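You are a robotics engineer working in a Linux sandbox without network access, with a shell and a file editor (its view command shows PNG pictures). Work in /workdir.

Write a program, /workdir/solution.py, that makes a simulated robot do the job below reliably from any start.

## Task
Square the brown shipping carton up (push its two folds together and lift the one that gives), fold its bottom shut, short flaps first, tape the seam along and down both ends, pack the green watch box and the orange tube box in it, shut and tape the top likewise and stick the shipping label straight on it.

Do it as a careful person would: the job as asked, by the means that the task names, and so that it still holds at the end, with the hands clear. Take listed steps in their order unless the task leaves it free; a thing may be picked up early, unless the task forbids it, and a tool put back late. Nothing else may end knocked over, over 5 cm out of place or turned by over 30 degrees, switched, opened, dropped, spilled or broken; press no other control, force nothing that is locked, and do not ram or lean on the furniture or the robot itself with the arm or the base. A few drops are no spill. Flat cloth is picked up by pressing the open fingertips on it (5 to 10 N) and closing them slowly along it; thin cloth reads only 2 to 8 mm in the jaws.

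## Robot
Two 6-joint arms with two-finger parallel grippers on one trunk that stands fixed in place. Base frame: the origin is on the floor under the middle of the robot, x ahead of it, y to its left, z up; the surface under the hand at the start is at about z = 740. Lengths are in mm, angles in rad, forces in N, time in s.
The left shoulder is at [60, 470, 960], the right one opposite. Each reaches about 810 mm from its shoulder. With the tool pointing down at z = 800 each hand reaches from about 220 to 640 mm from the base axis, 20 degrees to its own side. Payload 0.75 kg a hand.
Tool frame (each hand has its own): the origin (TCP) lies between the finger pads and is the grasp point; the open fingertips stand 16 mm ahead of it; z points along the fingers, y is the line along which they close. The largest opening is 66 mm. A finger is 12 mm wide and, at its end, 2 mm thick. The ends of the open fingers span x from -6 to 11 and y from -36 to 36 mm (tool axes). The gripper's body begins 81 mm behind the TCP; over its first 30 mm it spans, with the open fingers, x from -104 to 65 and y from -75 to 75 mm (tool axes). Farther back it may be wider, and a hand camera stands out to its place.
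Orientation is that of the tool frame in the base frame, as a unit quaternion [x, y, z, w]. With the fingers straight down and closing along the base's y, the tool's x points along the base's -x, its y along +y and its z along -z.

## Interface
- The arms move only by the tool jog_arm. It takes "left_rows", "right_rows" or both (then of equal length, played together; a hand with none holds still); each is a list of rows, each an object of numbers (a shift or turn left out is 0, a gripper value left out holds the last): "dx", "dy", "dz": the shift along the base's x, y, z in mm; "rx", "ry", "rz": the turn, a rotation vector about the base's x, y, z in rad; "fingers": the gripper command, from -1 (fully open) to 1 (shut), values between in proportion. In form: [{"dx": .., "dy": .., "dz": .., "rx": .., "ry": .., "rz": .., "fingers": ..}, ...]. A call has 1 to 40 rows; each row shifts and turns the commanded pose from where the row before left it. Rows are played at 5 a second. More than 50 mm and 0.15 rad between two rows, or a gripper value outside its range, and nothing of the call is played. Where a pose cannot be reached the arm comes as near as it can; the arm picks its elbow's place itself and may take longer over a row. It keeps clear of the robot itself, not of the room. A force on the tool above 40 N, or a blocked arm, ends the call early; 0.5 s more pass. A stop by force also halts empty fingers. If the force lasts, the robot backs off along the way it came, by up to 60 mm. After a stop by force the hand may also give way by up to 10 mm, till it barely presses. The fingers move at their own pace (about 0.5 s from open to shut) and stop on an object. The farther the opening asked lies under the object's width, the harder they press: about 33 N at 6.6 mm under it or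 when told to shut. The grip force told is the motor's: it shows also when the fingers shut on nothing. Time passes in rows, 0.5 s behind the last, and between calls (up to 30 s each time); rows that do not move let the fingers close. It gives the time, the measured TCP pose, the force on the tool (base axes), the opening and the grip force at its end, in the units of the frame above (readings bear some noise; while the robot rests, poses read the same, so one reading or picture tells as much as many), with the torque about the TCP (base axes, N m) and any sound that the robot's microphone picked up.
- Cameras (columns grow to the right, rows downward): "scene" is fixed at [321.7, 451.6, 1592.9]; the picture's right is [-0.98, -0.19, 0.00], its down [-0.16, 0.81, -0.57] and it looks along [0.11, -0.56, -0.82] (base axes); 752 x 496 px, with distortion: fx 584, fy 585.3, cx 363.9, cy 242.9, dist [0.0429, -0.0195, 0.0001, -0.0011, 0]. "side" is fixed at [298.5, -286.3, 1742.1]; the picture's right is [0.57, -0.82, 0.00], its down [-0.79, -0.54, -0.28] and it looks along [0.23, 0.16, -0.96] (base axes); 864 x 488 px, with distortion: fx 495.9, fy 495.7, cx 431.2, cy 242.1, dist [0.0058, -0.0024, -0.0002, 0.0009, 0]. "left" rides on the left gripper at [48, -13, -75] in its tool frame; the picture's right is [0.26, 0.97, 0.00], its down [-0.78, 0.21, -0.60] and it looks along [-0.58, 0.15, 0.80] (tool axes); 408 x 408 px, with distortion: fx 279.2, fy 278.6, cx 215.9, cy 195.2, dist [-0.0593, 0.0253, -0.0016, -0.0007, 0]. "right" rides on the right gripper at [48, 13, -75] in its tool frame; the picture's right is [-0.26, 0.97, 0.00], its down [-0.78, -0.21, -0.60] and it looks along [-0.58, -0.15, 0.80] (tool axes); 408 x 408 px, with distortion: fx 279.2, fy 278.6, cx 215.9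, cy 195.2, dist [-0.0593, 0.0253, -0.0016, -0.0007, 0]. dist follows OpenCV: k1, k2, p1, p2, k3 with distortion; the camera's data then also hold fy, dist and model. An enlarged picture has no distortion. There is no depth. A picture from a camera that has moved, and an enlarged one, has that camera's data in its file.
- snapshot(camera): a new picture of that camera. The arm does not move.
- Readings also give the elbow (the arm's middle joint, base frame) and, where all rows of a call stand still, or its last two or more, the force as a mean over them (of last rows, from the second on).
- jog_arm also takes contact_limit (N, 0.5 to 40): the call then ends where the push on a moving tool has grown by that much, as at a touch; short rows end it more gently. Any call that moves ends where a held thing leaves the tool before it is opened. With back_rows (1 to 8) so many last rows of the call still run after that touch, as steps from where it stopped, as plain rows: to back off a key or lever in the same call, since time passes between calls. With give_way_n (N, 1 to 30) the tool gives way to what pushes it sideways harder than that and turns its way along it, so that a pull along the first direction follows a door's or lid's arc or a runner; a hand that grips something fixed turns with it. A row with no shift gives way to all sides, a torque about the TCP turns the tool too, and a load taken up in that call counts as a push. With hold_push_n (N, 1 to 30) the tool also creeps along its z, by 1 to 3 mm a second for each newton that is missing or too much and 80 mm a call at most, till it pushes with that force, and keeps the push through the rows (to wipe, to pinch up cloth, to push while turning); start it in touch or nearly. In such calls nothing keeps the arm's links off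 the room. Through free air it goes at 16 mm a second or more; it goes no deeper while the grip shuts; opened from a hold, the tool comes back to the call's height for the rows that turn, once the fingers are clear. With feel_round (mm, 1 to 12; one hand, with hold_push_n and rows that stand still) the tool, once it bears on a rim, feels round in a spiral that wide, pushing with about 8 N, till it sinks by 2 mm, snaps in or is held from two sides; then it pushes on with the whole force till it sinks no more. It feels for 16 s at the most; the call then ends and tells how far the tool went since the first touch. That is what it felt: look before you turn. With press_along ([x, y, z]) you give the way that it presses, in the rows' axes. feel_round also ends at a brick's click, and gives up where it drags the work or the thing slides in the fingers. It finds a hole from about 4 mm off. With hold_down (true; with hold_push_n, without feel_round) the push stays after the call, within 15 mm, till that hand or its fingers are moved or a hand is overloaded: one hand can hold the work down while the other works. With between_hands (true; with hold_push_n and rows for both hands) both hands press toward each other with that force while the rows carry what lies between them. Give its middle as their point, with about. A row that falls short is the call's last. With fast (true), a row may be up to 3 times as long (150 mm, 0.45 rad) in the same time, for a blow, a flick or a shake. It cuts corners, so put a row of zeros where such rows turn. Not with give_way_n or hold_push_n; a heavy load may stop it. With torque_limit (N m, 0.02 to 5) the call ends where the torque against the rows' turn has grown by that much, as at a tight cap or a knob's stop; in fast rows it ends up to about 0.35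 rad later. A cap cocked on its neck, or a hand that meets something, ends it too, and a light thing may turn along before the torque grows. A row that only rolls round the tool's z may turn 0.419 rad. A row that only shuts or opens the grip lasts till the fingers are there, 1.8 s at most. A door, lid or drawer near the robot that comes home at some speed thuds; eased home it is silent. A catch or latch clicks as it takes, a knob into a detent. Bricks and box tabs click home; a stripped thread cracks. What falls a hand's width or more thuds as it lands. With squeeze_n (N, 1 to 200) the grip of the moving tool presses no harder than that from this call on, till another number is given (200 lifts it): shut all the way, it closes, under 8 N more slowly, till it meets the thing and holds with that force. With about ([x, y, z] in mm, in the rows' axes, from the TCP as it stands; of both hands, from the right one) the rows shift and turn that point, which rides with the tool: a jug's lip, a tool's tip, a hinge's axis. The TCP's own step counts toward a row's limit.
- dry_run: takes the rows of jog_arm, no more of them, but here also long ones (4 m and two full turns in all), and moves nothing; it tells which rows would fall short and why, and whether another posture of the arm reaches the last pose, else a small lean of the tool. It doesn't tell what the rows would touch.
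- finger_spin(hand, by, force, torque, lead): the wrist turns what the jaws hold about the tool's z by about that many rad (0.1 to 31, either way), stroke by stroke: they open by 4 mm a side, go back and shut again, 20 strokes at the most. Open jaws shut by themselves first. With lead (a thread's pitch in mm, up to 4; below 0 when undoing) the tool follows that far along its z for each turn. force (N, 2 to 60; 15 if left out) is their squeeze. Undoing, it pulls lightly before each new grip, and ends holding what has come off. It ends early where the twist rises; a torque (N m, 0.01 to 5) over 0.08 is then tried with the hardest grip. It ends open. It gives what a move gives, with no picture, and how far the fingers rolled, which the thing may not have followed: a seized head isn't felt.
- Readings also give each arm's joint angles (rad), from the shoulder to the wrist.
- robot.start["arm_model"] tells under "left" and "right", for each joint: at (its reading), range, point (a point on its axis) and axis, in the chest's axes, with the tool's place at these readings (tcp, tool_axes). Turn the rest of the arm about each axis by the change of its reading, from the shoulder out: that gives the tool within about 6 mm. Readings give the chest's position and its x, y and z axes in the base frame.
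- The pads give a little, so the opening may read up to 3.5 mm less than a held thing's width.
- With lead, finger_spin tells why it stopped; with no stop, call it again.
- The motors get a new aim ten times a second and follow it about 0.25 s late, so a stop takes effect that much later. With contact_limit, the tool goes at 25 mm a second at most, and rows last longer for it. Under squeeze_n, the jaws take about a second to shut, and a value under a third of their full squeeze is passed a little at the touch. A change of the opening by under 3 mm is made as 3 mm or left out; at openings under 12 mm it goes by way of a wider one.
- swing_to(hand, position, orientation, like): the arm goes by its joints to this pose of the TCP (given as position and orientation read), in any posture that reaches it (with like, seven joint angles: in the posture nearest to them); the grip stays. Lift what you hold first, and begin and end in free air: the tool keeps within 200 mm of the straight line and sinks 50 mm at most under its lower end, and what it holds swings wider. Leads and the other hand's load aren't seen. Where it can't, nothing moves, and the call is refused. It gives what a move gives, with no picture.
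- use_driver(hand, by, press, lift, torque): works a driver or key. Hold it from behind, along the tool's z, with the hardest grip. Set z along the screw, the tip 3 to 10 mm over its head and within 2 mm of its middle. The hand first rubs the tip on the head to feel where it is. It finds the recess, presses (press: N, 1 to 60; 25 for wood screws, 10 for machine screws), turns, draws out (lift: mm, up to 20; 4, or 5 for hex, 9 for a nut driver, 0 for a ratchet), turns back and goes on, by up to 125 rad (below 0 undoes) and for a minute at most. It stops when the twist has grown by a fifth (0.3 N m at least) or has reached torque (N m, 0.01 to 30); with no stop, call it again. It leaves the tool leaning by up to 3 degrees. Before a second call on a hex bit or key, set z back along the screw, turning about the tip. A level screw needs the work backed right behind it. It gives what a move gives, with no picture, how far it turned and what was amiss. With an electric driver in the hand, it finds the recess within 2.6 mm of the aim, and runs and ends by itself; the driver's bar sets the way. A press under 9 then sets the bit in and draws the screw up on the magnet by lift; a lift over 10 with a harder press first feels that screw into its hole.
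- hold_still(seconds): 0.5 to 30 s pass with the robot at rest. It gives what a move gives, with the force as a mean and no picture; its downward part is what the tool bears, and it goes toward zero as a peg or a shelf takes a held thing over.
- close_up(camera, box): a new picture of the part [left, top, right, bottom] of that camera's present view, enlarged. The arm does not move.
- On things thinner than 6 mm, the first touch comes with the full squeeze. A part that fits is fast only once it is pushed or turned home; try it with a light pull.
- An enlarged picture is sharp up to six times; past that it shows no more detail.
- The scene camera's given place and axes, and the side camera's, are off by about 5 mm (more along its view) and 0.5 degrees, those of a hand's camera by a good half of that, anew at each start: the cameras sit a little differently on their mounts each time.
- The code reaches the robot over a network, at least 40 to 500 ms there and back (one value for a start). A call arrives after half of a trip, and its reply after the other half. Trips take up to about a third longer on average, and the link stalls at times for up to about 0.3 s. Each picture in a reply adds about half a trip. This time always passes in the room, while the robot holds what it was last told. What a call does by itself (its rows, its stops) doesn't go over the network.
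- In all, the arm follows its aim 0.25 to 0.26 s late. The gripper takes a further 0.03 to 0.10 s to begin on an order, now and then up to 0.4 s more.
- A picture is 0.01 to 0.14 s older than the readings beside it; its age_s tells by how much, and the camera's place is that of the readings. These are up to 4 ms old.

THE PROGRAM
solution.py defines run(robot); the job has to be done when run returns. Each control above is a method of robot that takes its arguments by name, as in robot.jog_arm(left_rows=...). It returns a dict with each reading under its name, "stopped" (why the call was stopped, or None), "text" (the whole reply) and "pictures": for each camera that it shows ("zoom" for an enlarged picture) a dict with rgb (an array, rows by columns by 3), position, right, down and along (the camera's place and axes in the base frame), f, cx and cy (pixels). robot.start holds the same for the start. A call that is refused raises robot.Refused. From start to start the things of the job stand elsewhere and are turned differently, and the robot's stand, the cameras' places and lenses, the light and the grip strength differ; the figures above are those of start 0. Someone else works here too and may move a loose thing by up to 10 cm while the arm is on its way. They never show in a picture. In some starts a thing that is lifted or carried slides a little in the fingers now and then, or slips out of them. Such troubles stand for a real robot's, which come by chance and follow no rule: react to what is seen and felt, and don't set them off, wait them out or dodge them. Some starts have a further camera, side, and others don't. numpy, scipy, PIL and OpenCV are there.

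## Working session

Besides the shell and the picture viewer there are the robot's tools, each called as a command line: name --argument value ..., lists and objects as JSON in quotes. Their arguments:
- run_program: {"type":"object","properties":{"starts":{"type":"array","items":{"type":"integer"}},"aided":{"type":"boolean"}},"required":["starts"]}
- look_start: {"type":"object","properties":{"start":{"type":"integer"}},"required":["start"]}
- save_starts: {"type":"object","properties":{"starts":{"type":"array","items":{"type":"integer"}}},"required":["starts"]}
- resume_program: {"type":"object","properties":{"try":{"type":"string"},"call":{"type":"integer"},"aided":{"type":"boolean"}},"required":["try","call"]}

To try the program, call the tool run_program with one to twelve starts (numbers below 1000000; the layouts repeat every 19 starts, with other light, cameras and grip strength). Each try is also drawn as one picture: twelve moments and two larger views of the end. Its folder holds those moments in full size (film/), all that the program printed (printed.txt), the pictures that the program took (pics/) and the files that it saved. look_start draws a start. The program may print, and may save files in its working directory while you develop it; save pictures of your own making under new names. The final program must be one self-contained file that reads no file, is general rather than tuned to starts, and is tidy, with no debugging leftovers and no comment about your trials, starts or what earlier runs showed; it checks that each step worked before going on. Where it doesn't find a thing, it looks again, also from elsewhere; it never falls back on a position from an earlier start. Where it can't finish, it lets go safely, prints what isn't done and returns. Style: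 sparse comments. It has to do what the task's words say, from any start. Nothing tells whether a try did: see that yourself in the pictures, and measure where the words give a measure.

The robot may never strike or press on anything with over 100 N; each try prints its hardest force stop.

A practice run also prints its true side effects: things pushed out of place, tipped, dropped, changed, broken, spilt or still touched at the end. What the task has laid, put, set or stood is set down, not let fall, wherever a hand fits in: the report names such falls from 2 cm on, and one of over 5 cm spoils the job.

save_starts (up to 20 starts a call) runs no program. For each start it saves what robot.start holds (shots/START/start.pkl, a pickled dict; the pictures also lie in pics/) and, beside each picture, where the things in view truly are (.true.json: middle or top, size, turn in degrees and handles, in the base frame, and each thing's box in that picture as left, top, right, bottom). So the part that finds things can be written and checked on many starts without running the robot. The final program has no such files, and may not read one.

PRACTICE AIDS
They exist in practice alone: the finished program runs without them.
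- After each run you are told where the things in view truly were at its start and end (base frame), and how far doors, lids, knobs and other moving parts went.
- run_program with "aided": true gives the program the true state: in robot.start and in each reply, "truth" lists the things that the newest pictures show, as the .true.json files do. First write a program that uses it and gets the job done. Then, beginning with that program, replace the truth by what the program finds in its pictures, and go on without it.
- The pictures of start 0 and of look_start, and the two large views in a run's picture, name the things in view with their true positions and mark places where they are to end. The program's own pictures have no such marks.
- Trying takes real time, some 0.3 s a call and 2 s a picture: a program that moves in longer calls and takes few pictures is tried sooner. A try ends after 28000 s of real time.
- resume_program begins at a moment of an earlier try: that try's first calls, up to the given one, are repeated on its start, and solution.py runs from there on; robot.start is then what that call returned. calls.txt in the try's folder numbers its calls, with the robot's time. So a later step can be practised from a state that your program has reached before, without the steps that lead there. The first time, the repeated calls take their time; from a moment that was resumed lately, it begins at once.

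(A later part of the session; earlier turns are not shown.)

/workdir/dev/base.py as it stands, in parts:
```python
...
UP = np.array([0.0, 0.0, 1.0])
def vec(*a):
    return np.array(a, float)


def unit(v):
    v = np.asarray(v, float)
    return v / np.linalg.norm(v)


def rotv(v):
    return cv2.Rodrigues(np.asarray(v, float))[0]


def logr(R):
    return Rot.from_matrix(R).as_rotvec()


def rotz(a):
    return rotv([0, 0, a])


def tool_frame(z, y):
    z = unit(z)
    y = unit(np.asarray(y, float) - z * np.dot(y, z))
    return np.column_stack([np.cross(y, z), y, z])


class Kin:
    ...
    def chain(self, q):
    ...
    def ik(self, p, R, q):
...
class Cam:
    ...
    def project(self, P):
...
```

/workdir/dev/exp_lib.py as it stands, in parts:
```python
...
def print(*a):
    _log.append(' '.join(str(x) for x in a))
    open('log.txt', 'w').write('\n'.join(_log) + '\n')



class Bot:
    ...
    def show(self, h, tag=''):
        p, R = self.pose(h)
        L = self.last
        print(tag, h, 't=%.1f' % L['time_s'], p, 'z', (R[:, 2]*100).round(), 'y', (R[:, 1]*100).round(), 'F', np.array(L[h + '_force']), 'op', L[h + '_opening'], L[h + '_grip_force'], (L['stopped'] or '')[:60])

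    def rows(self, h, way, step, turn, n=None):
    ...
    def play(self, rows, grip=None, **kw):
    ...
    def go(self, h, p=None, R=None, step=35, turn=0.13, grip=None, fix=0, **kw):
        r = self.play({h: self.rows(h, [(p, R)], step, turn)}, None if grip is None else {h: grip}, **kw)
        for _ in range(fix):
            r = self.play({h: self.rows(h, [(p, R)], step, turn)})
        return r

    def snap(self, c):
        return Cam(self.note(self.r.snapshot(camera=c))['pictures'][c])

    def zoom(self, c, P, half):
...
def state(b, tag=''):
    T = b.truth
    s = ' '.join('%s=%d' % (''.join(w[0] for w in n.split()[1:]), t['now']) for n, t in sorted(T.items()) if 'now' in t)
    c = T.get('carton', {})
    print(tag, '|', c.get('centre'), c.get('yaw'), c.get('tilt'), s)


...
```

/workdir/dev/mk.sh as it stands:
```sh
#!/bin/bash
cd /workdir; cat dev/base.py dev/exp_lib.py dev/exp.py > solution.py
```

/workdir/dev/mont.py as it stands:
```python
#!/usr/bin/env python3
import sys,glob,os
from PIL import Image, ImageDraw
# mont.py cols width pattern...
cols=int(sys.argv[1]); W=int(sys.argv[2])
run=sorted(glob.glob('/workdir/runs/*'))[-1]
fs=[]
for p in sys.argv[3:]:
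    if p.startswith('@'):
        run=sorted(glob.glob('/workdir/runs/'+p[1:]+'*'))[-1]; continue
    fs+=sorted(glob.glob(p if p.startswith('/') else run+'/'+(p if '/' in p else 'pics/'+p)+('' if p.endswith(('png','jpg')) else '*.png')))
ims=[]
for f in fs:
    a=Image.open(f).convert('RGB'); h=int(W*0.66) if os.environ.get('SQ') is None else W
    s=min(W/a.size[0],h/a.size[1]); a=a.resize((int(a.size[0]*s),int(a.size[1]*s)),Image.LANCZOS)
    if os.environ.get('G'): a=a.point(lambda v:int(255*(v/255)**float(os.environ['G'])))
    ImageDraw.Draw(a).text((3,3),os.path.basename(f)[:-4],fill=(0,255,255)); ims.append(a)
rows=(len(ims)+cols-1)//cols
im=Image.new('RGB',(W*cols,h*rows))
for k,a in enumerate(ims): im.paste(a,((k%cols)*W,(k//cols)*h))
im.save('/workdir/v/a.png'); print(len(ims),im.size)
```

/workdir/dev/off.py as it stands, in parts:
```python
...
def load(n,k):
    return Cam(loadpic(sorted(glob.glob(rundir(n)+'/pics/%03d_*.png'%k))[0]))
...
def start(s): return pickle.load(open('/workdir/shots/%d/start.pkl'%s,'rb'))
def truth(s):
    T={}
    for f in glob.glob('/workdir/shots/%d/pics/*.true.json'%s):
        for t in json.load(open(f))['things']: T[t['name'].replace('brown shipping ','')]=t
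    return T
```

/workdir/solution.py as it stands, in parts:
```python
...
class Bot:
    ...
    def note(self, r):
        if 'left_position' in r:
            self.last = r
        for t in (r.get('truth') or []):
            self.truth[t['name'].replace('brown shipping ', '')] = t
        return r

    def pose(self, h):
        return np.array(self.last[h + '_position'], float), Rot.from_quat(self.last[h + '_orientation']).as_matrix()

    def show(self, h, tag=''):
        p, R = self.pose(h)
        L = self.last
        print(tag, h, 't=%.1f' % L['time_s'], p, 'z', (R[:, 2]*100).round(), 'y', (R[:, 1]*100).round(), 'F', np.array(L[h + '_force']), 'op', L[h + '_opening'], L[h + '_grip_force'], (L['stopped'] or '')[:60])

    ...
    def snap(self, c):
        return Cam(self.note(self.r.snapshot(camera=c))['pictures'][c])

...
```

```bash
cd /workdir; dev/lg; dev/mont.py 3 600 '0[0-9][1-9]_scene' '0[1-9]0_scene' '*zoom' '0[3-9]*side'
```

```text
 left t=8.3 [429.5 -11.5 768.8] z [  0. -60. -80.] y [100.   0.   0.] F [-2.7  2.2  1.3] op 65.9 0.0 
 right t=8.3 [ 436.5 -425.7  770.7] z [  2.  22. -97.] y [-100.    0.   -2.] F [1.3 0.6 0.9] op 65.9 0.1 
 left t=9.8 [429.7 -11.4 760.4] z [  0. -60. -80.] y [100.   0.   0.] F [-3.7  4.7  3.5] op 65.9 0.1 
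 right t=9.8 [ 436.6 -419.2  757.3] z [  2.  22. -97.] y [-100.   -3.   -3.] F [-2.9  2.3  9.5] op 65.5 0.1 
 | [430.0, -148.0, 742.0] -90.0 0 bbf=0 btf=0 bw=178 fbf=0 ftf=0 lbf=0 ltf=0 lw=2
 left t=11.1 [431.3 -28.8 760.5] z [  1. -60. -80.] y [100.   1.   1.] F [-4.3  4.9  2.2] op 65.9 0.0 
 right t=11.1 [ 437.5 -418.5  756.9] z [  3.  22. -98.] y [-100.   -1.   -3.] F [-3.7 -7.9 20.2] op 65.9 0.3 
 | [430.0, -149.0, 742.0] -89.0 0 bbf=0 btf=0 bw=178 fbf=0 ftf=0 lbf=0 ltf=0 lw=2
2 left t=12.2 [431.4 -29.2 760.3] z [  1. -60. -80.] y [100.   1.   1.] F [-3.6  4.6  3.6] op 65.9 0.0 
2 right t=12.2 [ 437.7 -418.4  756.9] z [  3.  22. -98.] y [-100.   -1.   -3.] F [ -5.6 -11.9  21.2] op 65.9 0.9 
 | [430.0, -150.0, 742.0] -89.0 0 bbf=0 btf=0 bw=178 fbf=0 ftf=0 lbf=0 ltf=0 lw=2
10 left t=13.3 [432.5 -27.9 760.4] z [  1. -60. -80.] y [100.   1.   1.] F [-4.5  8.5  7.4] op 65.9 0.1 
10 right t=13.3 [ 434.2 -413.2  757.6] z [  1.  21. -98.] y [-100.    2.   -1.] F [ 1.7 -8.2 -1.9] op 65.9 0.1 
 | [430.0, -149.0, 742.0] -90.0 0 bbf=0 btf=0 bw=178 fbf=0 ftf=0 lbf=0 ltf=0 lw=2
20 left t=14.6 [433.7 -26.5 760.3] z [  1. -60. -80.] y [100.   0.   1.] F [-5.6 10.3  8.5] op 65.9 0.0 
20 right t=14.6 [ 432.2 -409.9  782.7] z [  0.  21. -98.] y [-100.    0.   -0.] F [  0.1 -10.4  -3.1] op 65.9 0.0 
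 | [430.0, -148.0, 749.0] -91.0 4 bbf=0 btf=0 bw=178 fbf=0 ftf=0 lbf=0 ltf=0 lw=2
30 left t=15.7 [434.  -25.9 760.4] z [  1. -60. -80.] y [100.   0.   1.] F [-6.9 11.5  9. ] op 65.9 0.1 
30 right t=15.7 [ 435.4 -406.4  806.7] z [  1.  20. -98.] y [-100.    0.   -1.] F [  0.1 -13.9  -0.9] op 65.9 0.0 
 | [431.0, -146.0, 756.0] -90.0 8 bbf=0 btf=0 bw=178 fbf=0 ftf=0 lbf=0 ltf=0 lw=2
45 left t=16.8 [437.7 -22.2 760.4] z [  1. -60. -80.] y [100.   0.   1.] F [-6.  14.7 11.9] op 65.9 0.0 
45 right t=16.8 [ 440.9 -396.6  840.8] z [  2.  19. -98.] y [-100.    1.   -2.] F [ -0.4 -18.    1.4] op 65.5 0.1 
 | [438.0, -139.0, 766.0] -91.0 13 bbf=0 btf=0 bw=178 fbf=0 ftf=0 lbf=0 ltf=0 lw=2
STOPPED stopped in row 2 (right hand): the arm was blocked (hand on something outside); the commanded pose is now the 
60 left t=18.5 [442.9 -18.5 760.9] z [  1. -60. -80.] y [100.   1.   1.] F [ 1.1 -1.   0.9] op 65.9 0.1 stopped in row 2 (right hand): the arm was blocked (hand on 
60 right t=18.5 [ 450.6 -387.3  862.9] z [  4.  17. -99.] y [-100.    2.   -3.] F [ 1.9 -1.   0.9] op 65.9 0.0 stopped in row 2 (right hand): the arm was blocked (hand on 
 | [442.0, -136.0, 772.0] -89.0 17 bbf=0 btf=0 bw=178 fbf=0 ftf=0 lbf=0 ltf=0 lw=2
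75 left t=19.7 [449.6 -12.9 760.6] z [  2. -60. -80.] y [100.   2.   1.] F [-1.9  5.   6.2] op 65.9 0.1 
75 right t=19.7 [ 454.2 -379.   870.3] z [  4.  15. -99.] y [-100.    3.   -3.] F [ -2.2 -10.7   1. ] op 65.9 0.0 
 | [448.0, -130.0, 774.0] -90.0 18 bbf=0 btf=0 bw=178 fbf=0 ftf=0 lbf=0 ltf=0 lw=2
90 left t=20.7 [457.1  -4.6 760.7] z [  2. -59. -80.] y [100.   3.   1.] F [-3.6 12.9  9.4] op 65.9 0.0 
90 right t=20.7 [ 464.6 -368.9  876. ] z [  6.  13. -99.] y [-100.    4.   -6.] F [ -3.3 -22.3   6.4] op 65.5 0.1 
 | [456.0, -121.0, 776.0] -89.0 19 bbf=0 btf=0 bw=178 fbf=0 ftf=0 lbf=0 ltf=0 lw=2
STOPPED stopped in row 2 (right hand): the arm was blocked (hand on something outside); the commanded pose is now the 
105 left t=22.2 [463.4   1.5 761. ] z [  3. -59. -81.] y [100.   4.   1.] F [-0.2  2.8  3.6] op 65.9 0.1 stopped in row 2 (right hand): the arm was blocked (hand on 
105 right t=22.2 [ 470.7 -366.6  867.5] z [  5.  11. -99.] y [-100.    5.   -5.] F [ 4.2  0.7 -2.4] op 65.9 0.1 stopped in row 2 (right hand): the arm was blocked (hand on 
 | [463.0, -116.0, 773.0] -89.0 18 bbf=0 btf=0 bw=178 fbf=0 ftf=0 lbf=0 ltf=0 lw=2
120 left t=23.3 [467.9   4.9 761.9] z [  3. -59. -80.] y [100.   3.   2.] F [-0.6  5.9  6.3] op 65.9 0.0 
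120 right t=23.3 [ 475.4 -366.2  855.1] z [  7.   9. -99.] y [-100.    6.   -6.] F [ -3.4 -13.2   3.3] op 65.9 0.0 
 | [467.0, -113.0, 769.0] -89.0 15 bbf=0 btf=0 bw=178 fbf=0 ftf=0 lbf=0 ltf=0 lw=2
 | [465.0, -120.0, 742.0] -90.0 0 bbf=0 btf=0 bw=178 fbf=0 ftf=0 lbf=0 ltf=0 lw=2
 | [465.0, -120.0, 742.0] -90.0 0 bbf=0 btf=0 bw=178 fbf=0 ftf=0 lbf=0 ltf=0 lw=2
 | [465.0, -120.0, 742.0] -90.0 0 bbf=0 btf=0 bw=178 fbf=0 ftf=0 lbf=0 ltf=0 lw=2
6 (1800, 792)
```

```bash
cd /workdir; cat > dev/exp.py <<'E'
def run(robot):
    b=Bot(robot)
    b.snap('side')
    RL=tool_frame([0.0,-0.34,-0.94],[1,0,0])
    RR=tool_frame([0.0,0.33,-0.94],[-1,0,0])
    b.play({'left':b.rows('left',[(vec(420,-20,820),RL)],35,0.1),'right':b.rows('right',[(vec(420,-420,830),RR)],35,0.1)})
    b.go('left',vec(428,-22,775),RL,fix=1); b.go('right',vec(428,-422,775),RR,fix=1)
    b.go('left',vec(428,-22,761),RL,fix=1); b.go('right',vec(428,-422,761),RR,fix=1)
    b.show('left');b.show('right')
    b.snap('scene'); b.zoom('scene',vec(430,-43,750),50);  b.zoom('side',vec(430,-403,750),50); state(b)
    Z=[np.zeros(6)]
    for f in (8,15,22,30):
        b.play({'left':Z*10,'right':Z*10},hold_push_n=f,between_hands=True); b.show('left',f);b.show('right',f); state(b)
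    print(b.last['text'])
    b.zoom('scene',vec(430,-43,750),50);  b.zoom('side',vec(430,-403,750),50); state(b)
    for k in range(4):
        b.play({'left':Z*6,'right':[vec(0,0,2,0,0,0)]*6},hold_push_n=30,between_hands=True); b.show('left',f);b.show('right',f); state(b)
    b.snap('scene')
E
dev/mk.sh
```

```text
(no output)
```

run_program --starts '[0]' --aided true

```text
start 0: the program ran to its end; ended at 27 s after 24 calls; force stops 1, the hardest at 40 N; side effects: post carton is still touched; post carton right is still touched; post carton back is still touched; post carton left is still touched; picture: runs/007_start0/film.png
truly, at the start (base frame, mm): brown shipping carton middle [430.0, -148.0, 742.0], turned -90.0 degrees; green watch box middle [455.0, 100.0, 770.0], turned -77.0 degrees; brown shipping carton inside top [383.0, -148.0, 818.0], turned -90.0 degrees; orange tube box middle [483.0, 223.0, 768.0], turned 162.0 degrees; shipping label middle [604.0, 140.0, 815.0], turned -90.0 degrees; brown shipping carton left bottom flap middle [343.0, -118.0, 748.0], turned to 0.0 degrees (shut 90.0, open 0.0); brown shipping carton front bottom flap middle [339.0, -148.0, 742.0], turned to 0.0 degrees (shut 90.0, open 0.0); brown shipping carton left wall middle [430.0, -118.0, 748.0], turned to 2.0 degrees (shut 90.0, open 0.0); brown shipping carton back bottom flap middle [340.0, -298.0, 751.0], turned to 0.0 degrees (shut 90.0, open 0.0); order board middle [420.0, 170.0, 744.0], turned -90.0 degrees; brown shipping carton back wall middle [431.0, -298.0, 751.0], turned to 178.0 degrees (shut 90.0, open 0.0); brown shipping carton left top flap middle [517.0, -117.0, 748.0], turned to 0.0 degrees (shut 90.0, open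 0.0); brown shipping carton front top flap middle [522.0, -147.0, 742.0], turned to 0.0 degrees (shut 90.0, open 0.0); brown shipping carton back top flap middle [523.0, -297.0, 751.0], turned to 0.0 degrees (shut 90.0, open 0.0)
truly, at the end (base frame, mm): brown shipping carton middle [454.0, -149.0, 743.0], turned -96.0 degrees; green watch box middle [455.0, 100.0, 770.0], turned -77.0 degrees; brown shipping carton inside top [408.0, -143.0, 820.0], turned -96.0 degrees; orange tube box middle [483.0, 223.0, 768.0], turned 162.0 degrees; shipping label middle [604.0, 140.0, 815.0], turned -90.0 degrees; brown shipping carton right wall middle [436.0, -328.0, 748.0], turned to 2.0 degrees (shut 90.0, open 0.0); brown shipping carton left wall middle [458.0, -119.0, 749.0], turned to 2.0 degrees (shut 90.0, open 0.0); brown shipping carton back wall middle [439.0, -298.0, 754.0], turned to 178.0 degrees (shut 90.0, open 0.0); brown shipping carton left bottom flap middle [371.0, -110.0, 750.0], turned to 0.0 degrees (shut 90.0, open 0.0); brown shipping carton left top flap middle [544.0, -128.0, 749.0], turned to 0.0 degrees (shut 90.0, open 0.0); red tape gun middle [495.0, -513.0, 769.0], turned 9.0 degrees; brown shipping carton back top flap middle [530.0, -307.0, 754.0], turned to 0.0 degrees (shut 90.0, open 0.0); brown shipping carton front bottom flap middle [364.0, -140.0, 743.0], turned to 0.1 degrees (shut 90.0, open 0.0); brown shipping carton back bottom flap middle [348.0, -289.0, 755.0], turned to 0.0 degrees (shut 90.0, open 0.0); brown shipping carton front top flap middle [545.0, -159.0, 743.0], turned to 0.4 degrees (shut 90.0, open 0.0); order board middle [420.0, 170.0, 744.0], turned -90.0 degrees
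truly, parts that move: brown shipping carton left bottom flap turns from 90 (shut) to 0 (open) degrees: 0 at the start, 0 to 0 on the way, 0 at the end; brown shipping carton front bottom flap turns from 90 (shut) to 0 (open) degrees: 0 at the start, 0 to 0.1 on the way, 0.1 at the end; brown shipping carton left wall turns from 90 (shut) to 0 (open) degrees: 2 at the start, 2 to 2 on the way, 2 at the end; brown shipping carton back bottom flap turns from 90 (shut) to 0 (open) degrees: 0 at the start, 0 to 0 on the way, 0 at the end; brown shipping carton back wall turns from 90 (shut) to 0 (open) degrees: 178 at the start, 178 to 178 on the way, 178 at the end; brown shipping carton left top flap turns from 90 (shut) to 0 (open) degrees: 0 at the start, 0 to 0 on the way, 0 at the end; brown shipping carton front top flap turns from 90 (shut) to 0 (open) degrees: 0 at the start, 0 to 0.4 on the way, 0.4 at the end; brown shipping carton back top flap turns from 90 (shut) to 0 (open) degrees: 0 at the start, 0 to 0 on the way, 0 at the end
```

```bash
cd /workdir; dev/lg | grep -v '^left_\|^right_\|^chest'; G=0.6 dev/mont.py 3 500 '0[0-9][1-9]_scene' '0[1-9]0_scene' '*zoom'
```

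```text
 left t=12.0 [428.9 -21.3 760. ] z [ -0. -35. -94.] y [100.   0.  -0.] F [-0.7 -1.6  2.4] op 65.9 0.0 
 right t=12.0 [ 427.3 -419.   761.3] z [  0.  33. -94.] y [-100.   -2.   -1.] F [-3.4  2.6  9.5] op 65.9 0.0 
 | [430.0, -148.0, 742.0] -90.0 0 bbf=0 btf=0 bw=178 fbf=0 ftf=0 lbf=0 ltf=0 lw=2
8 left t=15.5 [435.  -29.1 758.3] z [ -1. -33. -94.] y [100.  -0.  -1.] F [-8.5 15.9  8.4] op 65.9 0.0 
8 right t=15.5 [ 427.1 -414.4  758.1] z [ -0.  33. -94.] y [-100.    0.    1.] F [-4.7 -7.7 10.2] op 64.8 0.0 
 | [431.0, -149.0, 742.0] -90.0 0 bbf=0 btf=0 bw=178 fbf=0 ftf=0 lbf=0 ltf=0 lw=2
15 left t=18.2 [441.1 -31.5 758.3] z [ -1. -32. -95.] y [100.  -2.  -0.] F [-11.9  24.4  15. ] op 65.9 0.1 
15 right t=18.2 [ 427.3 -414.9  757.6] z [ -0.  32. -95.] y [-100.   -2.   -0.] F [ -5.8 -13.8  12.5] op 64.8 0.1 
 | [435.0, -151.0, 742.0] -92.0 0 bbf=0 btf=0 bw=178 fbf=0 ftf=0 lbf=0 ltf=0 lw=2
22 left t=20.9 [453.  -33.3 758.9] z [ -0. -31. -95.] y [100.  -2.   0.] F [-14.7  31.2  17.4] op 65.9 0.8 
22 right t=20.9 [ 430.1 -415.9  757.3] z [  1.  31. -95.] y [-100.   -2.   -2.] F [ -5.1 -19.    7.4] op 65.5 0.1 
 | [443.0, -154.0, 743.0] -94.0 0 bbf=0 btf=0 bw=178 fbf=0 ftf=0 lbf=0 ltf=0 lw=2
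STOPPED stopped in row 2 (left hand): the force on the tool passed its limit at 40 N (the readings are from after the 
30 left t=21.9 [454.6 -34.2 758.9] z [  0. -31. -95.] y [100.  -2.   1.] F [ 5.6 -5.2  5.2] op 65.9 0.2 stopped in row 2 (left hand): the force on the tool passed i
30 right t=21.9 [ 430.7 -416.7  757.4] z [  2.  31. -95.] y [-100.   -2.   -2.] F [-1.5  0.1  1.7] op 65.9 0.0 stopped in row 2 (left hand): the force on the tool passed i
 | [445.0, -155.0, 743.0] -94.0 0 bbf=0 btf=0 bw=178 fbf=0 ftf=0 lbf=0 ltf=0 lw=2
time_s: 21.9
left joints allow a turn about the tool's z of: [2.094, -3.84]
right joints allow a turn about the tool's z of: [5.061, -0.873]
stops so far: 1, the hardest at 40 N
stopped in row 2 (left hand): the force on the tool passed its limit at 40 N (the readings are from after the stop); the commanded pose is now the measured one
 | [445.0, -155.0, 743.0] -94.0 0 bbf=0 btf=0 bw=178 fbf=0 ftf=0 lbf=0 ltf=0 lw=2
30 left t=23.5 [460.5 -33.6 759.7] z [  1. -30. -96.] y [100.  -2.   2.] F [-6.5 12.2  0.3] op 65.9 0.1 
30 right t=23.5 [ 430.9 -416.1  757.7] z [  2.  31. -95.] y [-100.   -0.   -2.] F [ 1.7 -4.5  0.8] op 65.9 0.1 
 | [449.0, -155.0, 743.0] -95.0 0 bbf=0 btf=0 bw=178 fbf=0 ftf=0 lbf=0 ltf=0 lw=2
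30 left t=24.4 [462.8 -32.3 759.9] z [  1. -29. -96.] y [100.  -2.   2.] F [-6.9 12.9  1.5] op 65.9 0.1 
30 right t=24.4 [ 430.7 -414.7  757.8] z [  2.  31. -95.] y [-100.    1.   -1.] F [ 1.6 -7.4 -1.4] op 65.9 0.0 
 | [450.0, -153.0, 743.0] -95.0 1 bbf=0 btf=0 bw=178 fbf=0 ftf=0 lbf=0 ltf=0 lw=2
30 left t=25.5 [465.1 -30.1 759.7] z [  1. -29. -96.] y [100.  -2.   2.] F [-3.7 11.9  2.1] op 65.9 0.0 
30 right t=25.5 [ 430.6 -412.5  758.2] z [  1.  30. -95.] y [-100.    2.   -1.] F [-0.4 -8.4 -2.7] op 65.9 0.0 
 | [452.0, -152.0, 743.0] -96.0 1 bbf=0 btf=0 bw=178 fbf=0 ftf=0 lbf=0 ltf=0 lw=2
30 left t=26.4 [468.1 -27.3 759.3] z [  2. -29. -96.] y [100.  -2.   2.] F [-1.5 10.4  2.2] op 65.9 0.1 
30 right t=26.4 [ 430.7 -409.9  759.7] z [  1.  30. -95.] y [-100.    2.   -1.] F [ 0.4 -9.2 -3.3] op 65.9 0.1 
 | [454.0, -149.0, 743.0] -96.0 1 bbf=0 btf=0 bw=178 fbf=0 ftf=0 lbf=0 ltf=0 lw=2
6 (1500, 660)
```

View /workdir/v/a.png

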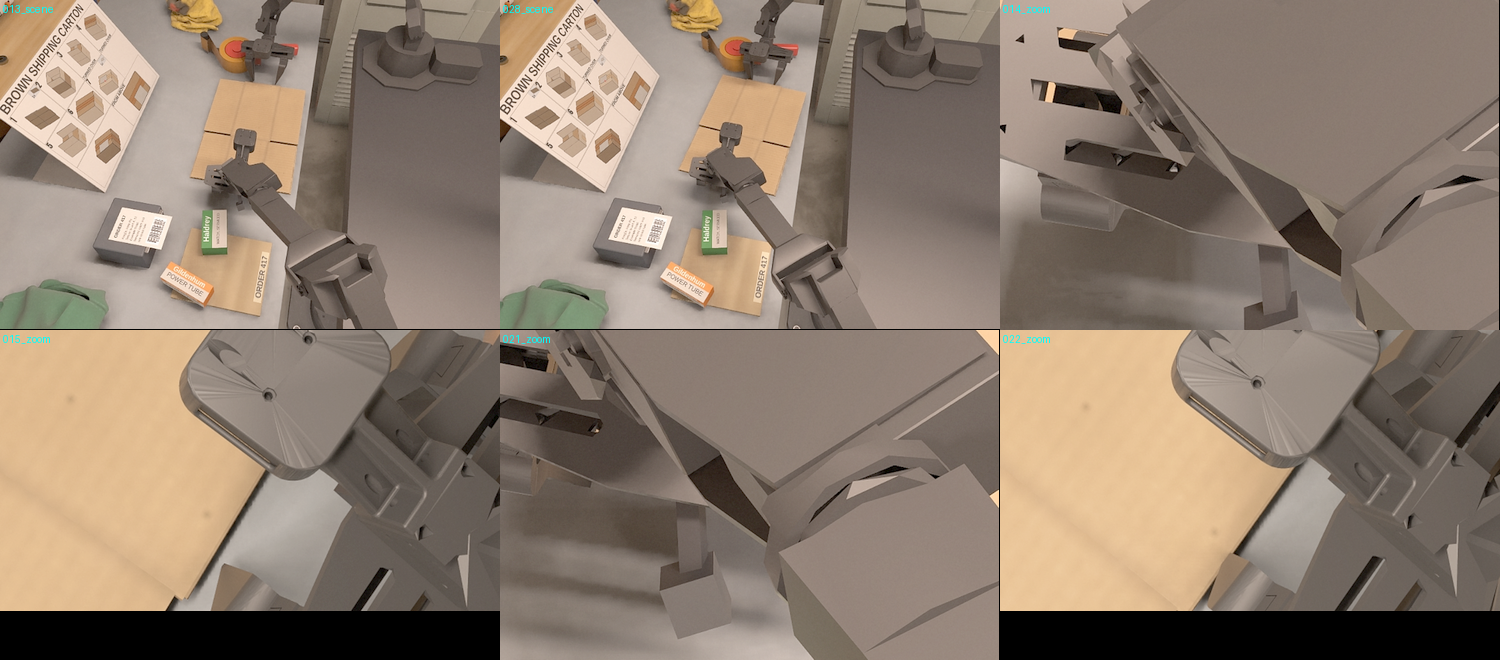

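```bash
cd /workdir; cat > dev/exp.py <<'E'
def run(robot):
    b=Bot(robot)
    b.snap('side')
    c=vec(*b.truth['carton']['centre']); Rc=rotz(np.radians(b.truth['carton']['yaw'])); ex=Rc[:,0]; ey=Rc[:,1]
    A=c-105*ex; B=c+255*ex; A[2]=B[2]=740
    RL=tool_frame(ex*0.707-UP*0.707,ex*0.707+UP*0.707)
    print(RL)
    if RL[:,0]@vec(1,0,0)>0: RL=RL@rotz(np.pi)
    RR=tool_frame(-ex*0.12-UP,-ey)
    pl=A-ex*12-RL[:,2]*16; pr=B+ex*18-RR[:,2]*16
    b.play({'left':b.rows('left',[(pl+UP*60,RL)],35,0.1),'right':b.rows('right',[(pr+UP*70,RR)],35,0.1)},grip={'left':1})
    b.go('left',pl+UP*12,RL,fix=1); b.go('right',pr+UP*12,RR,fix=1)
    b.show('left');b.show('right')
    for k in range(4):
        b.play({'left':[vec(0,0,-4,0,0,0)],'right':[vec(0,0,-3,0,0,0)]}); b.show('left');b.show('right')
    b.snap('left')
    for k in range(7):
        b.play({'left':[np.r_[ex*5,0,0,0]],'right':[np.r_[-ex*6,0,0,0]]}); b.show('left');b.show('right'); state(b)
    b.snap('left'); b.snap('right')
    for k in range(6):
        b.play({'left':[np.r_[ex*2,0,0,0]],'right':[np.r_[-ex*2+UP*6,0,0,0]]}); b.show('left');b.show('right'); state(b)
    b.snap('scene')
E
dev/mk.sh
```

```text
(no output)
```

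run_program --starts '[12]' --aided true

```text
start 12: the program ran to its end; ended at 23 s after 27 calls; force stops 1, the hardest at 45 N; side effects: post carton is still touched; post carton back is still touched; picture: runs/008_start12/film.png
truly, at the start (base frame, mm): brown shipping carton middle [495.0, -155.0, 742.0], turned -93.0 degrees; green watch box middle [389.0, 143.0, 770.0], turned -154.0 degrees; brown shipping carton inside top [448.0, -153.0, 818.0], turned -93.0 degrees; orange tube box middle [503.0, 274.0, 768.0], turned 94.0 degrees; shipping label middle [628.0, 120.0, 815.0], turned -103.0 degrees; order board middle [433.0, 194.0, 744.0], turned -75.0 degrees; brown shipping carton left bottom flap middle [409.0, -121.0, 748.0], turned to 0.0 degrees (shut 90.0, open 0.0); brown shipping carton front bottom flap middle [404.0, -151.0, 742.0], turned to 0.0 degrees (shut 90.0, open 0.0); brown shipping carton back bottom flap middle [397.0, -301.0, 751.0], turned to 0.0 degrees (shut 90.0, open 0.0); brown shipping carton left wall middle [496.0, -125.0, 748.0], turned to 2.0 degrees (shut 90.0, open 0.0); brown shipping carton right bottom flap middle [400.0, -331.0, 744.0], turned to -0.0 degrees (shut 90.0, open 0.0); brown shipping carton back wall middle [488.0, -305.0, 751.0], turned to 178.0 degrees (shut 90.0, open 0.0); brown shipping carton right wall middle [487.0, -335.0, 744.0], turned to 2.0 degrees (shut 90.0, open 0.0); brown shipping carton left top flap middle [584.0, -129.0, 748.0], turned to 0.0 degrees (shut 90.0, open 0.0); label feeder middle [653.0, 114.0, 777.0], turned -103.0 degrees; brown shipping carton front top flap middle [586.0, -159.0, 742.0], turned to 0.0 degrees (shut 90.0, open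 0.0)
truly, at the end (base frame, mm): brown shipping carton middle [517.0, -156.0, 749.0], turned -97.0 degrees; green watch box middle [389.0, 143.0, 770.0], turned -154.0 degrees; brown shipping carton inside top [472.0, -146.0, 826.0], turned -97.0 degrees; orange tube box middle [503.0, 274.0, 768.0], turned 94.0 degrees; shipping label middle [628.0, 120.0, 815.0], turned -103.0 degrees; brown shipping carton right wall middle [496.0, -334.0, 762.0], turned to 2.0 degrees (shut 90.0, open 0.0); brown shipping carton left wall middle [521.0, -126.0, 753.0], turned to 2.0 degrees (shut 90.0, open 0.0); brown shipping carton left bottom flap middle [434.0, -115.0, 755.0], turned to 0.0 degrees (shut 90.0, open 0.0); brown shipping carton back wall middle [500.0, -304.0, 767.0], turned to 178.0 degrees (shut 90.0, open 0.0); brown shipping carton right bottom flap middle [409.0, -323.0, 763.0], turned to -0.0 degrees (shut 90.0, open 0.0); brown shipping carton right top flap middle [583.0, -345.0, 761.0], turned to 0.4 degrees (shut 90.0, open 0.0); red tape gun middle [491.0, -538.0, 769.0], turned -6.0 degrees; brown shipping carton left top flap middle [608.0, -136.0, 752.0], turned to -0.5 degrees (shut 90.0, open 0.0); brown shipping carton front bottom flap middle [427.0, -145.0, 750.0], turned to 0.0 degrees (shut 90.0, open 0.0); brown shipping carton back bottom flap middle [409.0, -293.0, 768.0], turned to 0.0 degrees (shut 90.0, open 0.0); brown shipping carton back top flap middle [590.0, -315.0, 765.0], turned to -0.0 degrees (shut 90.0, open 0.0)
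truly, parts that move: brown shipping carton left bottom flap turns from 90 (shut) to 0 (open) degrees: 0 at the start, 0 to 0 on the way, 0 at the end; brown shipping carton front bottom flap turns from 90 (shut) to 0 (open) degrees: 0 at the start, 0 to 0 on the way, 0 at the end; brown shipping carton back bottom flap turns from 90 (shut) to 0 (open) degrees: 0 at the start, 0 to 0 on the way, 0 at the end; brown shipping carton left wall turns from 90 (shut) to 0 (open) degrees: 2 at the start, 2 to 2 on the way, 2 at the end; brown shipping carton right bottom flap turns from 90 (shut) to 0 (open) degrees: -0 at the start, -0 to -0 on the way, -0 at the end; brown shipping carton back wall turns from 90 (shut) to 0 (open) degrees: 178 at the start, 178 to 178 on the way, 178 at the end; brown shipping carton right wall turns from 90 (shut) to 0 (open) degrees: 2 at the start, 2 to 2 on the way, 2 at the end; brown shipping carton left top flap turns from 90 (shut) to 0 (open) degrees: 0 at the start, -0.5 to 0 on the way, -0.5 at the end
```

```bash
cd /workdir; dev/lg | cut -c1-120; G=0.6 dev/mont.py 2 600 '0[1-9]*'
```

```text
[[ 1.  -0.  -0. ]
 [-0.1 -0.7 -0.7]
 [ 0.   0.7 -0.7]]
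 left t=8.0 [503.7 -27.8 764.6] z [ -3. -71. -70.] y [  4.  70. -71.] F [-4.6  3.3  1.9] op 0.0 25.0 
 right t=8.0 [ 478.6 -431.9  756.1] z [ -1.  11. -99.] y [-100.    6.    2.] F [-5.9  2.  26.8] op 65.1 0.0 
 left t=8.8 [504.  -28.  762.1] z [ -4. -71. -70.] y [  4.  70. -71.] F [-6.   6.1  4.7] op 0.0 24.7 
 right t=8.8 [ 478.9 -431.9  755.9] z [ -1.  11. -99.] y [-100.    6.    2.] F [-8.6  1.  29.7] op 64.7 0.2 
 left t=9.6 [505.  -28.8 762.2] z [ -3. -71. -70.] y [  3.  70. -71.] F [-10.1  10.6   9.8] op 0.0 24.2 
 right t=9.6 [ 479.2 -431.9  755.8] z [ -1.  11. -99.] y [-100.    6.    2.] F [-12.3  -0.3  34.7] op 64.4 0.2 
STOPPED stopped in row 1 (right hand): the force on the tool passed its limit at 45 N (the readings are from after the
 left t=10.7 [505.5 -29.2 762.4] z [ -4. -72. -70.] y [  3.  70. -72.] F [-0.7  1.7  2.8] op 0.0 24.5 stopped in row 1 (
 right t=10.7 [ 478.8 -431.7  756.4] z [ -1.  11. -99.] y [-100.    6.    2.] F [-4.8 -0.6 10.2] op 65.1 0.0 stopped in 
 left t=11.5 [506.5 -29.2 762.4] z [ -3. -72. -70.] y [  4.  70. -72.] F [ 1.  -0.8  0.9] op 0.0 25.3 
 right t=11.5 [ 478.8 -431.7  756.5] z [ -1.  11. -99.] y [-100.    6.    2.] F [-6.8  0.  10.4] op 64.7 0.1 
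 left t=12.5 [507.7 -32.3 763.6] z [ -3. -72. -70.] y [  4.  69. -72.] F [-5.4  5.7  2.1] op 0.0 24.8 
 right t=12.5 [ 479.  -431.3  756.5] z [ -1.  11. -99.] y [-100.    7.    2.] F [-6.6 -2.5 12.6] op 64.7 0.1 
 | [495.0, -156.0, 742.0] -92.0 0 bbf=0 btf=0 bw=178 fbf=0 ftf=0 lbf=0 ltf=0 lw=2 rbf=0 rtf=0 rw=2
 left t=13.3 [508.2 -36.6 763.1] z [ -2. -72. -70.] y [  4.  70. -72.] F [-5.1  4.5  0.9] op 0.0 24.7 
 right t=13.3 [ 479.1 -430.8  756.3] z [ -1.  11. -99.] y [-100.    9.    2.] F [-8.3 -3.7 12.6] op 64.7 0.0 
 | [494.0, -161.0, 742.0] -92.0 0 bbf=0 btf=0 bw=178 fbf=0 ftf=0 lbf=0 ltf=0 lw=2 rbf=0 rtf=0 rw=2
 left t=14.1 [506.7 -42.2 763.4] z [ -2. -72. -70.] y [  4.  70. -72.] F [-6.6  4.3  1.2] op 0.0 24.3 
 right t=14.1 [ 479.8 -430.   756.6] z [ -1.  11. -99.] y [-99.  10.   2.] F [-10.2  -5.7  11.5] op 64.7 0.1 
 | [494.0, -166.0, 742.0] -92.0 0 bbf=0 btf=0 bw=178 fbf=0 ftf=0 lbf=0 ltf=0 lw=2 rbf=0 rtf=0 rw=2
 left t=14.9 [507.9 -42.7 762.6] z [ -2. -72. -70.] y [  4.  70. -72.] F [-5.9  7.3  2.1] op 0.0 24.3 
 right t=14.9 [ 479.9 -429.8  756.6] z [ -1.  10. -99.] y [-99.  11.   2.] F [-10.1  -7.7  11.9] op 65.1 0.0 
 | [495.0, -167.0, 742.0] -92.0 0 bbf=0 btf=0 bw=178 fbf=0 ftf=0 lbf=0 ltf=0 lw=2 rbf=0 rtf=0 rw=2
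 left t=15.8 [509.7 -41.5 762.4] z [ -2. -71. -70.] y [  4.  70. -71.] F [-6.1  7.4  2.3] op 0.0 24.2 
 right t=15.8 [ 482.4 -427.6  756.7] z [  -0.   10. -100.] y [-99.  11.   1.] F [-5.6 -8.2  6. ] op 65.5 0.0 
 | [505.0, -167.0, 742.0] -94.0 0 bbf=0 btf=0 bw=178 fbf=0 ftf=0 lbf=0 ltf=0 lw=2 rbf=0 rtf=0 rw=2
 left t=16.6 [512.6 -38.8 761.7] z [ -1. -71. -70.] y [  3.  70. -71.] F [-4.3  9.1  2.4] op 0.0 24.4 
 right t=16.6 [ 484.4 -424.4  756.2] z [   0.   10. -100.] y [-99.  11.   1.] F [ -7.3 -10.9   6.8] op 65.5 0.1 
 | [508.0, -164.0, 742.0] -94.0 0 bbf=0 btf=0 bw=178 fbf=0 ftf=0 lbf=0 ltf=0 lw=2 rbf=0 rtf=0 rw=2
 left t=17.4 [515.  -37.  761.6] z [ -1. -71. -70.] y [  3.  70. -71.] F [-6.5 10.1  2.9] op 0.0 24.6 
 right t=17.4 [ 485.5 -422.9  756.3] z [   0.   10. -100.] y [-99.  11.   1.] F [ -5.3 -11.7   6.7] op 65.9 0.1 
 | [510.0, -162.0, 742.0] -95.0 0 bbf=0 btf=0 bw=178 fbf=0 ftf=0 lbf=0 ltf=0 lw=2 rbf=0 rtf=0 rw=2
 left t=18.6 [522.2 -31.7 762.1] z [  1. -71. -70.] y [  2.  70. -71.] F [-2.  10.8  2. ] op 0.0 24.9 
 right t=18.6 [ 483.7 -415.8  756.6] z [  -1.    9. -100.] y [-100.    9.    1.] F [-1.  -8.7 -0.3] op 65.9 0.0 
 | [515.0, -158.0, 743.0] -96.0 0 bbf=0 btf=0 bw=178 fbf=0 ftf=0 lbf=0 ltf=0 lw=2 rbf=0 rtf=0 rw=2
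 left t=19.4 [524.  -30.  761.6] z [  1. -71. -70.] y [  2.  70. -71.] F [-2.8 11.8  3.1] op 0.0 24.8 
 right t=19.4 [ 482.2 -413.7  757. ] z [  -2.    9. -100.] y [-100.   10.    2.] F [-0.1 -8.9 -1.6] op 65.9 0.1 
 | [516.0, -156.0, 742.0] -97.0 0 bbf=0 btf=0 bw=178 fbf=0 ftf=0 lbf=0 ltf=0 lw=2 rbf=0 rtf=0 rw=2
 left t=20.2 [524.1 -30.  761.6] z [  1. -71. -70.] y [  2.  70. -71.] F [-4.  10.7  4.8] op 0.0 24.5 
 right t=20.2 [ 480.7 -413.7  760.5] z [  -2.    9. -100.] y [-99.  10.   3.] F [ 0.5 -9.2 -2.5] op 65.9 0.0 
 | [516.0, -156.0, 743.0] -97.0 1 bbf=0 btf=0 bw=178 fbf=0 ftf=0 lbf=0 ltf=0 lw=2 rbf=0 rtf=0 rw=2
 left t=21.0 [524.4 -29.9 761.6] z [  1. -71. -70.] y [  1.  70. -71.] F [-6.5 13.3  4.4] op 0.0 24.9 
 right t=21.0 [ 480.8 -413.5  765.8] z [  -3.    9. -100.] y [-99.  10.   4.] F [-0.6 -9.9 -3.4] op 65.9 0.1 
 | [516.0, -156.0, 745.0] -97.0 2 bbf=0 btf=0 bw=178 fbf=0 ftf=0 lbf=0 ltf=0 lw=2 rbf=0 rtf=0 rw=2
 left t=21.9 [525.5 -29.6 761.5] z [  1. -71. -70.] y [  1.  70. -71.] F [-4.2 13.6  4.6] op 0.0 24.6 
 right t=21.9 [ 482.  -413.   771.8] z [  -2.    9. -100.] y [-99.  10.   3.] F [ -0.3 -11.   -2.9] op 65.9 0.1 
 | [517.0, -156.0, 747.0] -97.0 2 bbf=0 btf=0 bw=178 fbf=0 ftf=0 lbf=0 ltf=0 lw=2 rbf=0 rtf=0 rw=2
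 left t=22.7 [525.7 -29.6 761.5] z [  2. -71. -70.] y [  1.  70. -71.] F [-5.5 12.6  4.5] op 0.0 24.4 
 right t=22.7 [ 482.9 -412.6  778.2] z [  -2.    9. -100.] y [-99.  10.   3.] F [ -1.2 -10.8  -3.1] op 65.9 0.1 
 | [517.0, -156.0, 749.0] -97.0 3 bbf=0 btf=0 bw=178 fbf=0 ftf=0 lbf=0 ltf=0 lw=2 rbf=0 rtf=0 rw=2
4 (1200, 792)
```

```bash
cd /workdir
cat > dev/exp_lib.py <<'E'

np.set_printoptions(precision=1, suppress=True, linewidth=200)
HANDS = ('left', 'right')
_log = []


def print(*a):
    _log.append(' '.join(str(x) for x in a))
    open('log.txt', 'w').write('\n'.join(_log) + '\n')


class Bot:
    def __init__(self, robot, model=None):
        self.r = robot
        self.last = robot.start
        self.truth = {}
        self.note(robot.start)
        self.cmd = {h: self.pose(h) for h in HANDS}
        self.fixed = {}
        m = robot.start.get('arm_model') or model
        if m:
            self.kin = {h: Kin(m[h], np.array(robot.start['chest position']), robot.start['chest axes']) for h in HANDS}

    def note(self, r):
        if 'left_position' in r:
            self.last = r
        for t in (r.get('truth') or []):
            self.truth[t['name'].replace('brown shipping ', '')] = t
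        return r

    def pose(self, h):
        return np.array(self.last[h + '_position'], float), Rot.from_quat(self.last[h + '_orientation']).as_matrix()

    def q(self, h):
        return np.array(self.last[h + '_joint angles'])[[0, 1, 3, 4, 5, 6]]

    def show(self, h, tag=''):
        p, R = self.pose(h)
        L = self.last
        print(tag, h[0], 't=%.0f' % L['time_s'], p, 'lag', self.cmd[h][0] - p, 'a%.0f' % np.degrees(np.linalg.norm(logr(R @ self.cmd[h][1].T))), 'F', np.array(L[h + '_force']), 'op', L[h + '_opening'], L[h + '_grip_force'])

    def move(self, ways, grip=None, step=35, turn=0.12, **kw):
        """ways: hand -> list of (p, R); the lists run in step."""
        n = max(len(v) for v in ways.values())
        rows = {h: [] for h in ways}
        at = dict(self.cmd)
        for i in range(n):
            d = {}
            for h, v in ways.items():
                p, R = at[h]
                p1, R1 = v[min(i, len(v) - 1)]
                p1 = p if p1 is None else np.asarray(p1, float)
                R1 = R if R1 is None else R1
                d[h] = np.r_[p1 - p, logr(R1 @ R.T)]
                at[h] = p1, R1
            k = max(1, *(int(np.ceil(max(np.linalg.norm(x[:3]) / step, np.linalg.norm(x[3:]) / turn) - 1e-6)) for x in d.values()))
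            for h in ways:
                rows[h] += [d[h] / k] * k
        return self.play(rows, grip, **kw)

    def play(self, rows, grip=None, **kw):
        n = max(len(v) for v in rows.values())
        for i in range(0, n, 40):
            a = {}
            for h, v in rows.items():
                v = (list(v) + [np.zeros(6)] * (n - len(v)))[i:i + 40]
                a[h + '_rows'] = [dict(zip(('dx', 'dy', 'dz', 'rx', 'ry', 'rz'), map(float, x))) for x in v]
                if grip and h in grip:
                    for x in a[h + '_rows']:
                        x['fingers'] = float(grip[h])
                p, R = self.cmd[h]
                for x in v:
                    p, R = p + x[:3], rotv(x[3:]) @ R
                self.cmd[h] = p, R
            r = self.note(self.r.jog_arm(**a, **kw))
            extra = [l for l in r['text'].split('\n') if not l.startswith(('left_', 'right_', 'chest', 'time_s', 'left joints', 'right joints', 'truth'))]
            if extra:
                print('  NOTE', ' / '.join(extra)[:300])
            if r['stopped']:
                for h in (HANDS if 'now the measured' in r['stopped'] else rows):
                    self.cmd[h] = self.pose(h)
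                break
        return r

    def go(self, h, p=None, R=None, grip=None, fix=0, **kw):
        r = self.move({h: [(p, R)]}, None if grip is None else {h: grip}, **kw)
        p, R = self.cmd[h]
        for _ in range(fix):
            e = p - self.pose(h)[0]
            if np.linalg.norm(e) < 1.5:
                break
            r = self.go(h, self.cmd[h][0] + e * min(1, 8 / np.linalg.norm(e)))
        return r

    def by(self, h, d, **kw):
        return self.go(h, self.cmd[h][0] + d, **kw)

    def swing(self, h, p, R, q=None):
        kw = {} if q is None else {'like': [float(x) for x in np.insert(q, 2, 0)]}
        r = self.note(self.r.swing_to(hand=h, position=[float(x) for x in p], orientation=[float(x) for x in Rot.from_matrix(R).as_quat()], **kw))
        self.cmd[h] = np.asarray(p, float), R
        return r

    def snap(self, c):
        cam = Cam(self.note(self.r.snapshot(camera=c))['pictures'][c])
        self.fixed[c] = cam
        return cam

    def zoom(self, c, P, half):
        cam = self.snap(c) if c in HANDS or c not in self.fixed else self.fixed[c]
        u, v = cam.project(P)
        s = half * cam.K[0, 0] / np.linalg.norm(np.asarray(P) - cam.pos)
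        H, W = cam.rgb.shape[:2]
        box = [max(0, u - s * W / H), max(0, v - s), min(W, u + s * W / H), min(H, v + s)]
        return Cam(self.note(self.r.close_up(camera=c, box=[int(b) for b in box]))['pictures']['zoom'])


DOWN = tool_frame([0, 0, -1], [0, 1, 0])


def state(b, tag=''):
    T = b.truth
    s = ' '.join('%s=%d' % (''.join(w[0] for w in n.split()[1:]), t['now']) for n, t in sorted(T.items()) if 'now' in t)
    c = T.get('carton', {})
    print(tag, '|', c.get('centre'), c.get('yaw'), c.get('tilt'), s)
E
cat > dev/exp.py <<'E'
import pickle
def run(robot):
    b=Bot(robot)
    rng=np.random.default_rng(1)
    c=vec(*b.truth['carton']['centre']); Rc=rotz(np.radians(b.truth['carton']['yaw'])); mid=c+75*Rc[:,0]
    data=[]
    park={'left':(vec(330,430,1050),DOWN),'right':(vec(330,-560,1080),DOWN)}
    b.move({h:[park[h]] for h in HANDS})
    for cam in ('scene','side'):
        z=b.zoom(cam,mid,230); data.append((cam,z.__dict__,None))
    for h in HANDS:
        k=b.kin[h]; n=0
        cp=vec(48,-13 if h=='left' else 13,-75); ca=unit([-0.58,0.15 if h=='left' else -0.15,0.8])
        while n<22:
            q0=b.q(h)
            q=np.array([rng.uniform(0.1,1.3),rng.uniform(-0.3,1.1),rng.uniform(0.3,2.2),rng.uniform(-1.5,1.5),rng.uniform(0.35,1.9),rng.uniform(-2.6,2.6)])
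            p,R,pts,_=k.chain(q)
            eye=p+R@cp; d=mid-eye
            if not(860<p[2]<1060 and 270<p[0]<640 and 220<np.linalg.norm(d)<480 and unit(d)@R@ca>0.95 and d[2]<-170 and pts[4][2]>950 and (p+R@vec(-110,0,-110))[2]>860): continue
            way=[k.chain(q0+(q-q0)*t)[:2] for t in np.linspace(0,1,14)[1:]]
            if min(w[0][2] for w in way)<850 or max(w[0][0] for w in way)>650: continue
            b.move({h:way}); b.show(h); n+=1
            cam=b.snap(h); data.append((h,cam.__dict__,{a:v for a,v in b.last.items() if a not in('pictures','truth')}))
        q0=b.q(h); q,_=k.ik(*park[h],k.at)
        b.move({h:[k.chain(q0+(q-q0)*t)[:2] for t in np.linspace(0,1,14)[1:]]})
    pickle.dump((data,b.truth,robot.start['arm_model']),open('cal.pkl','wb'))
E
dev/mk.sh
```

```text
(no output)
```

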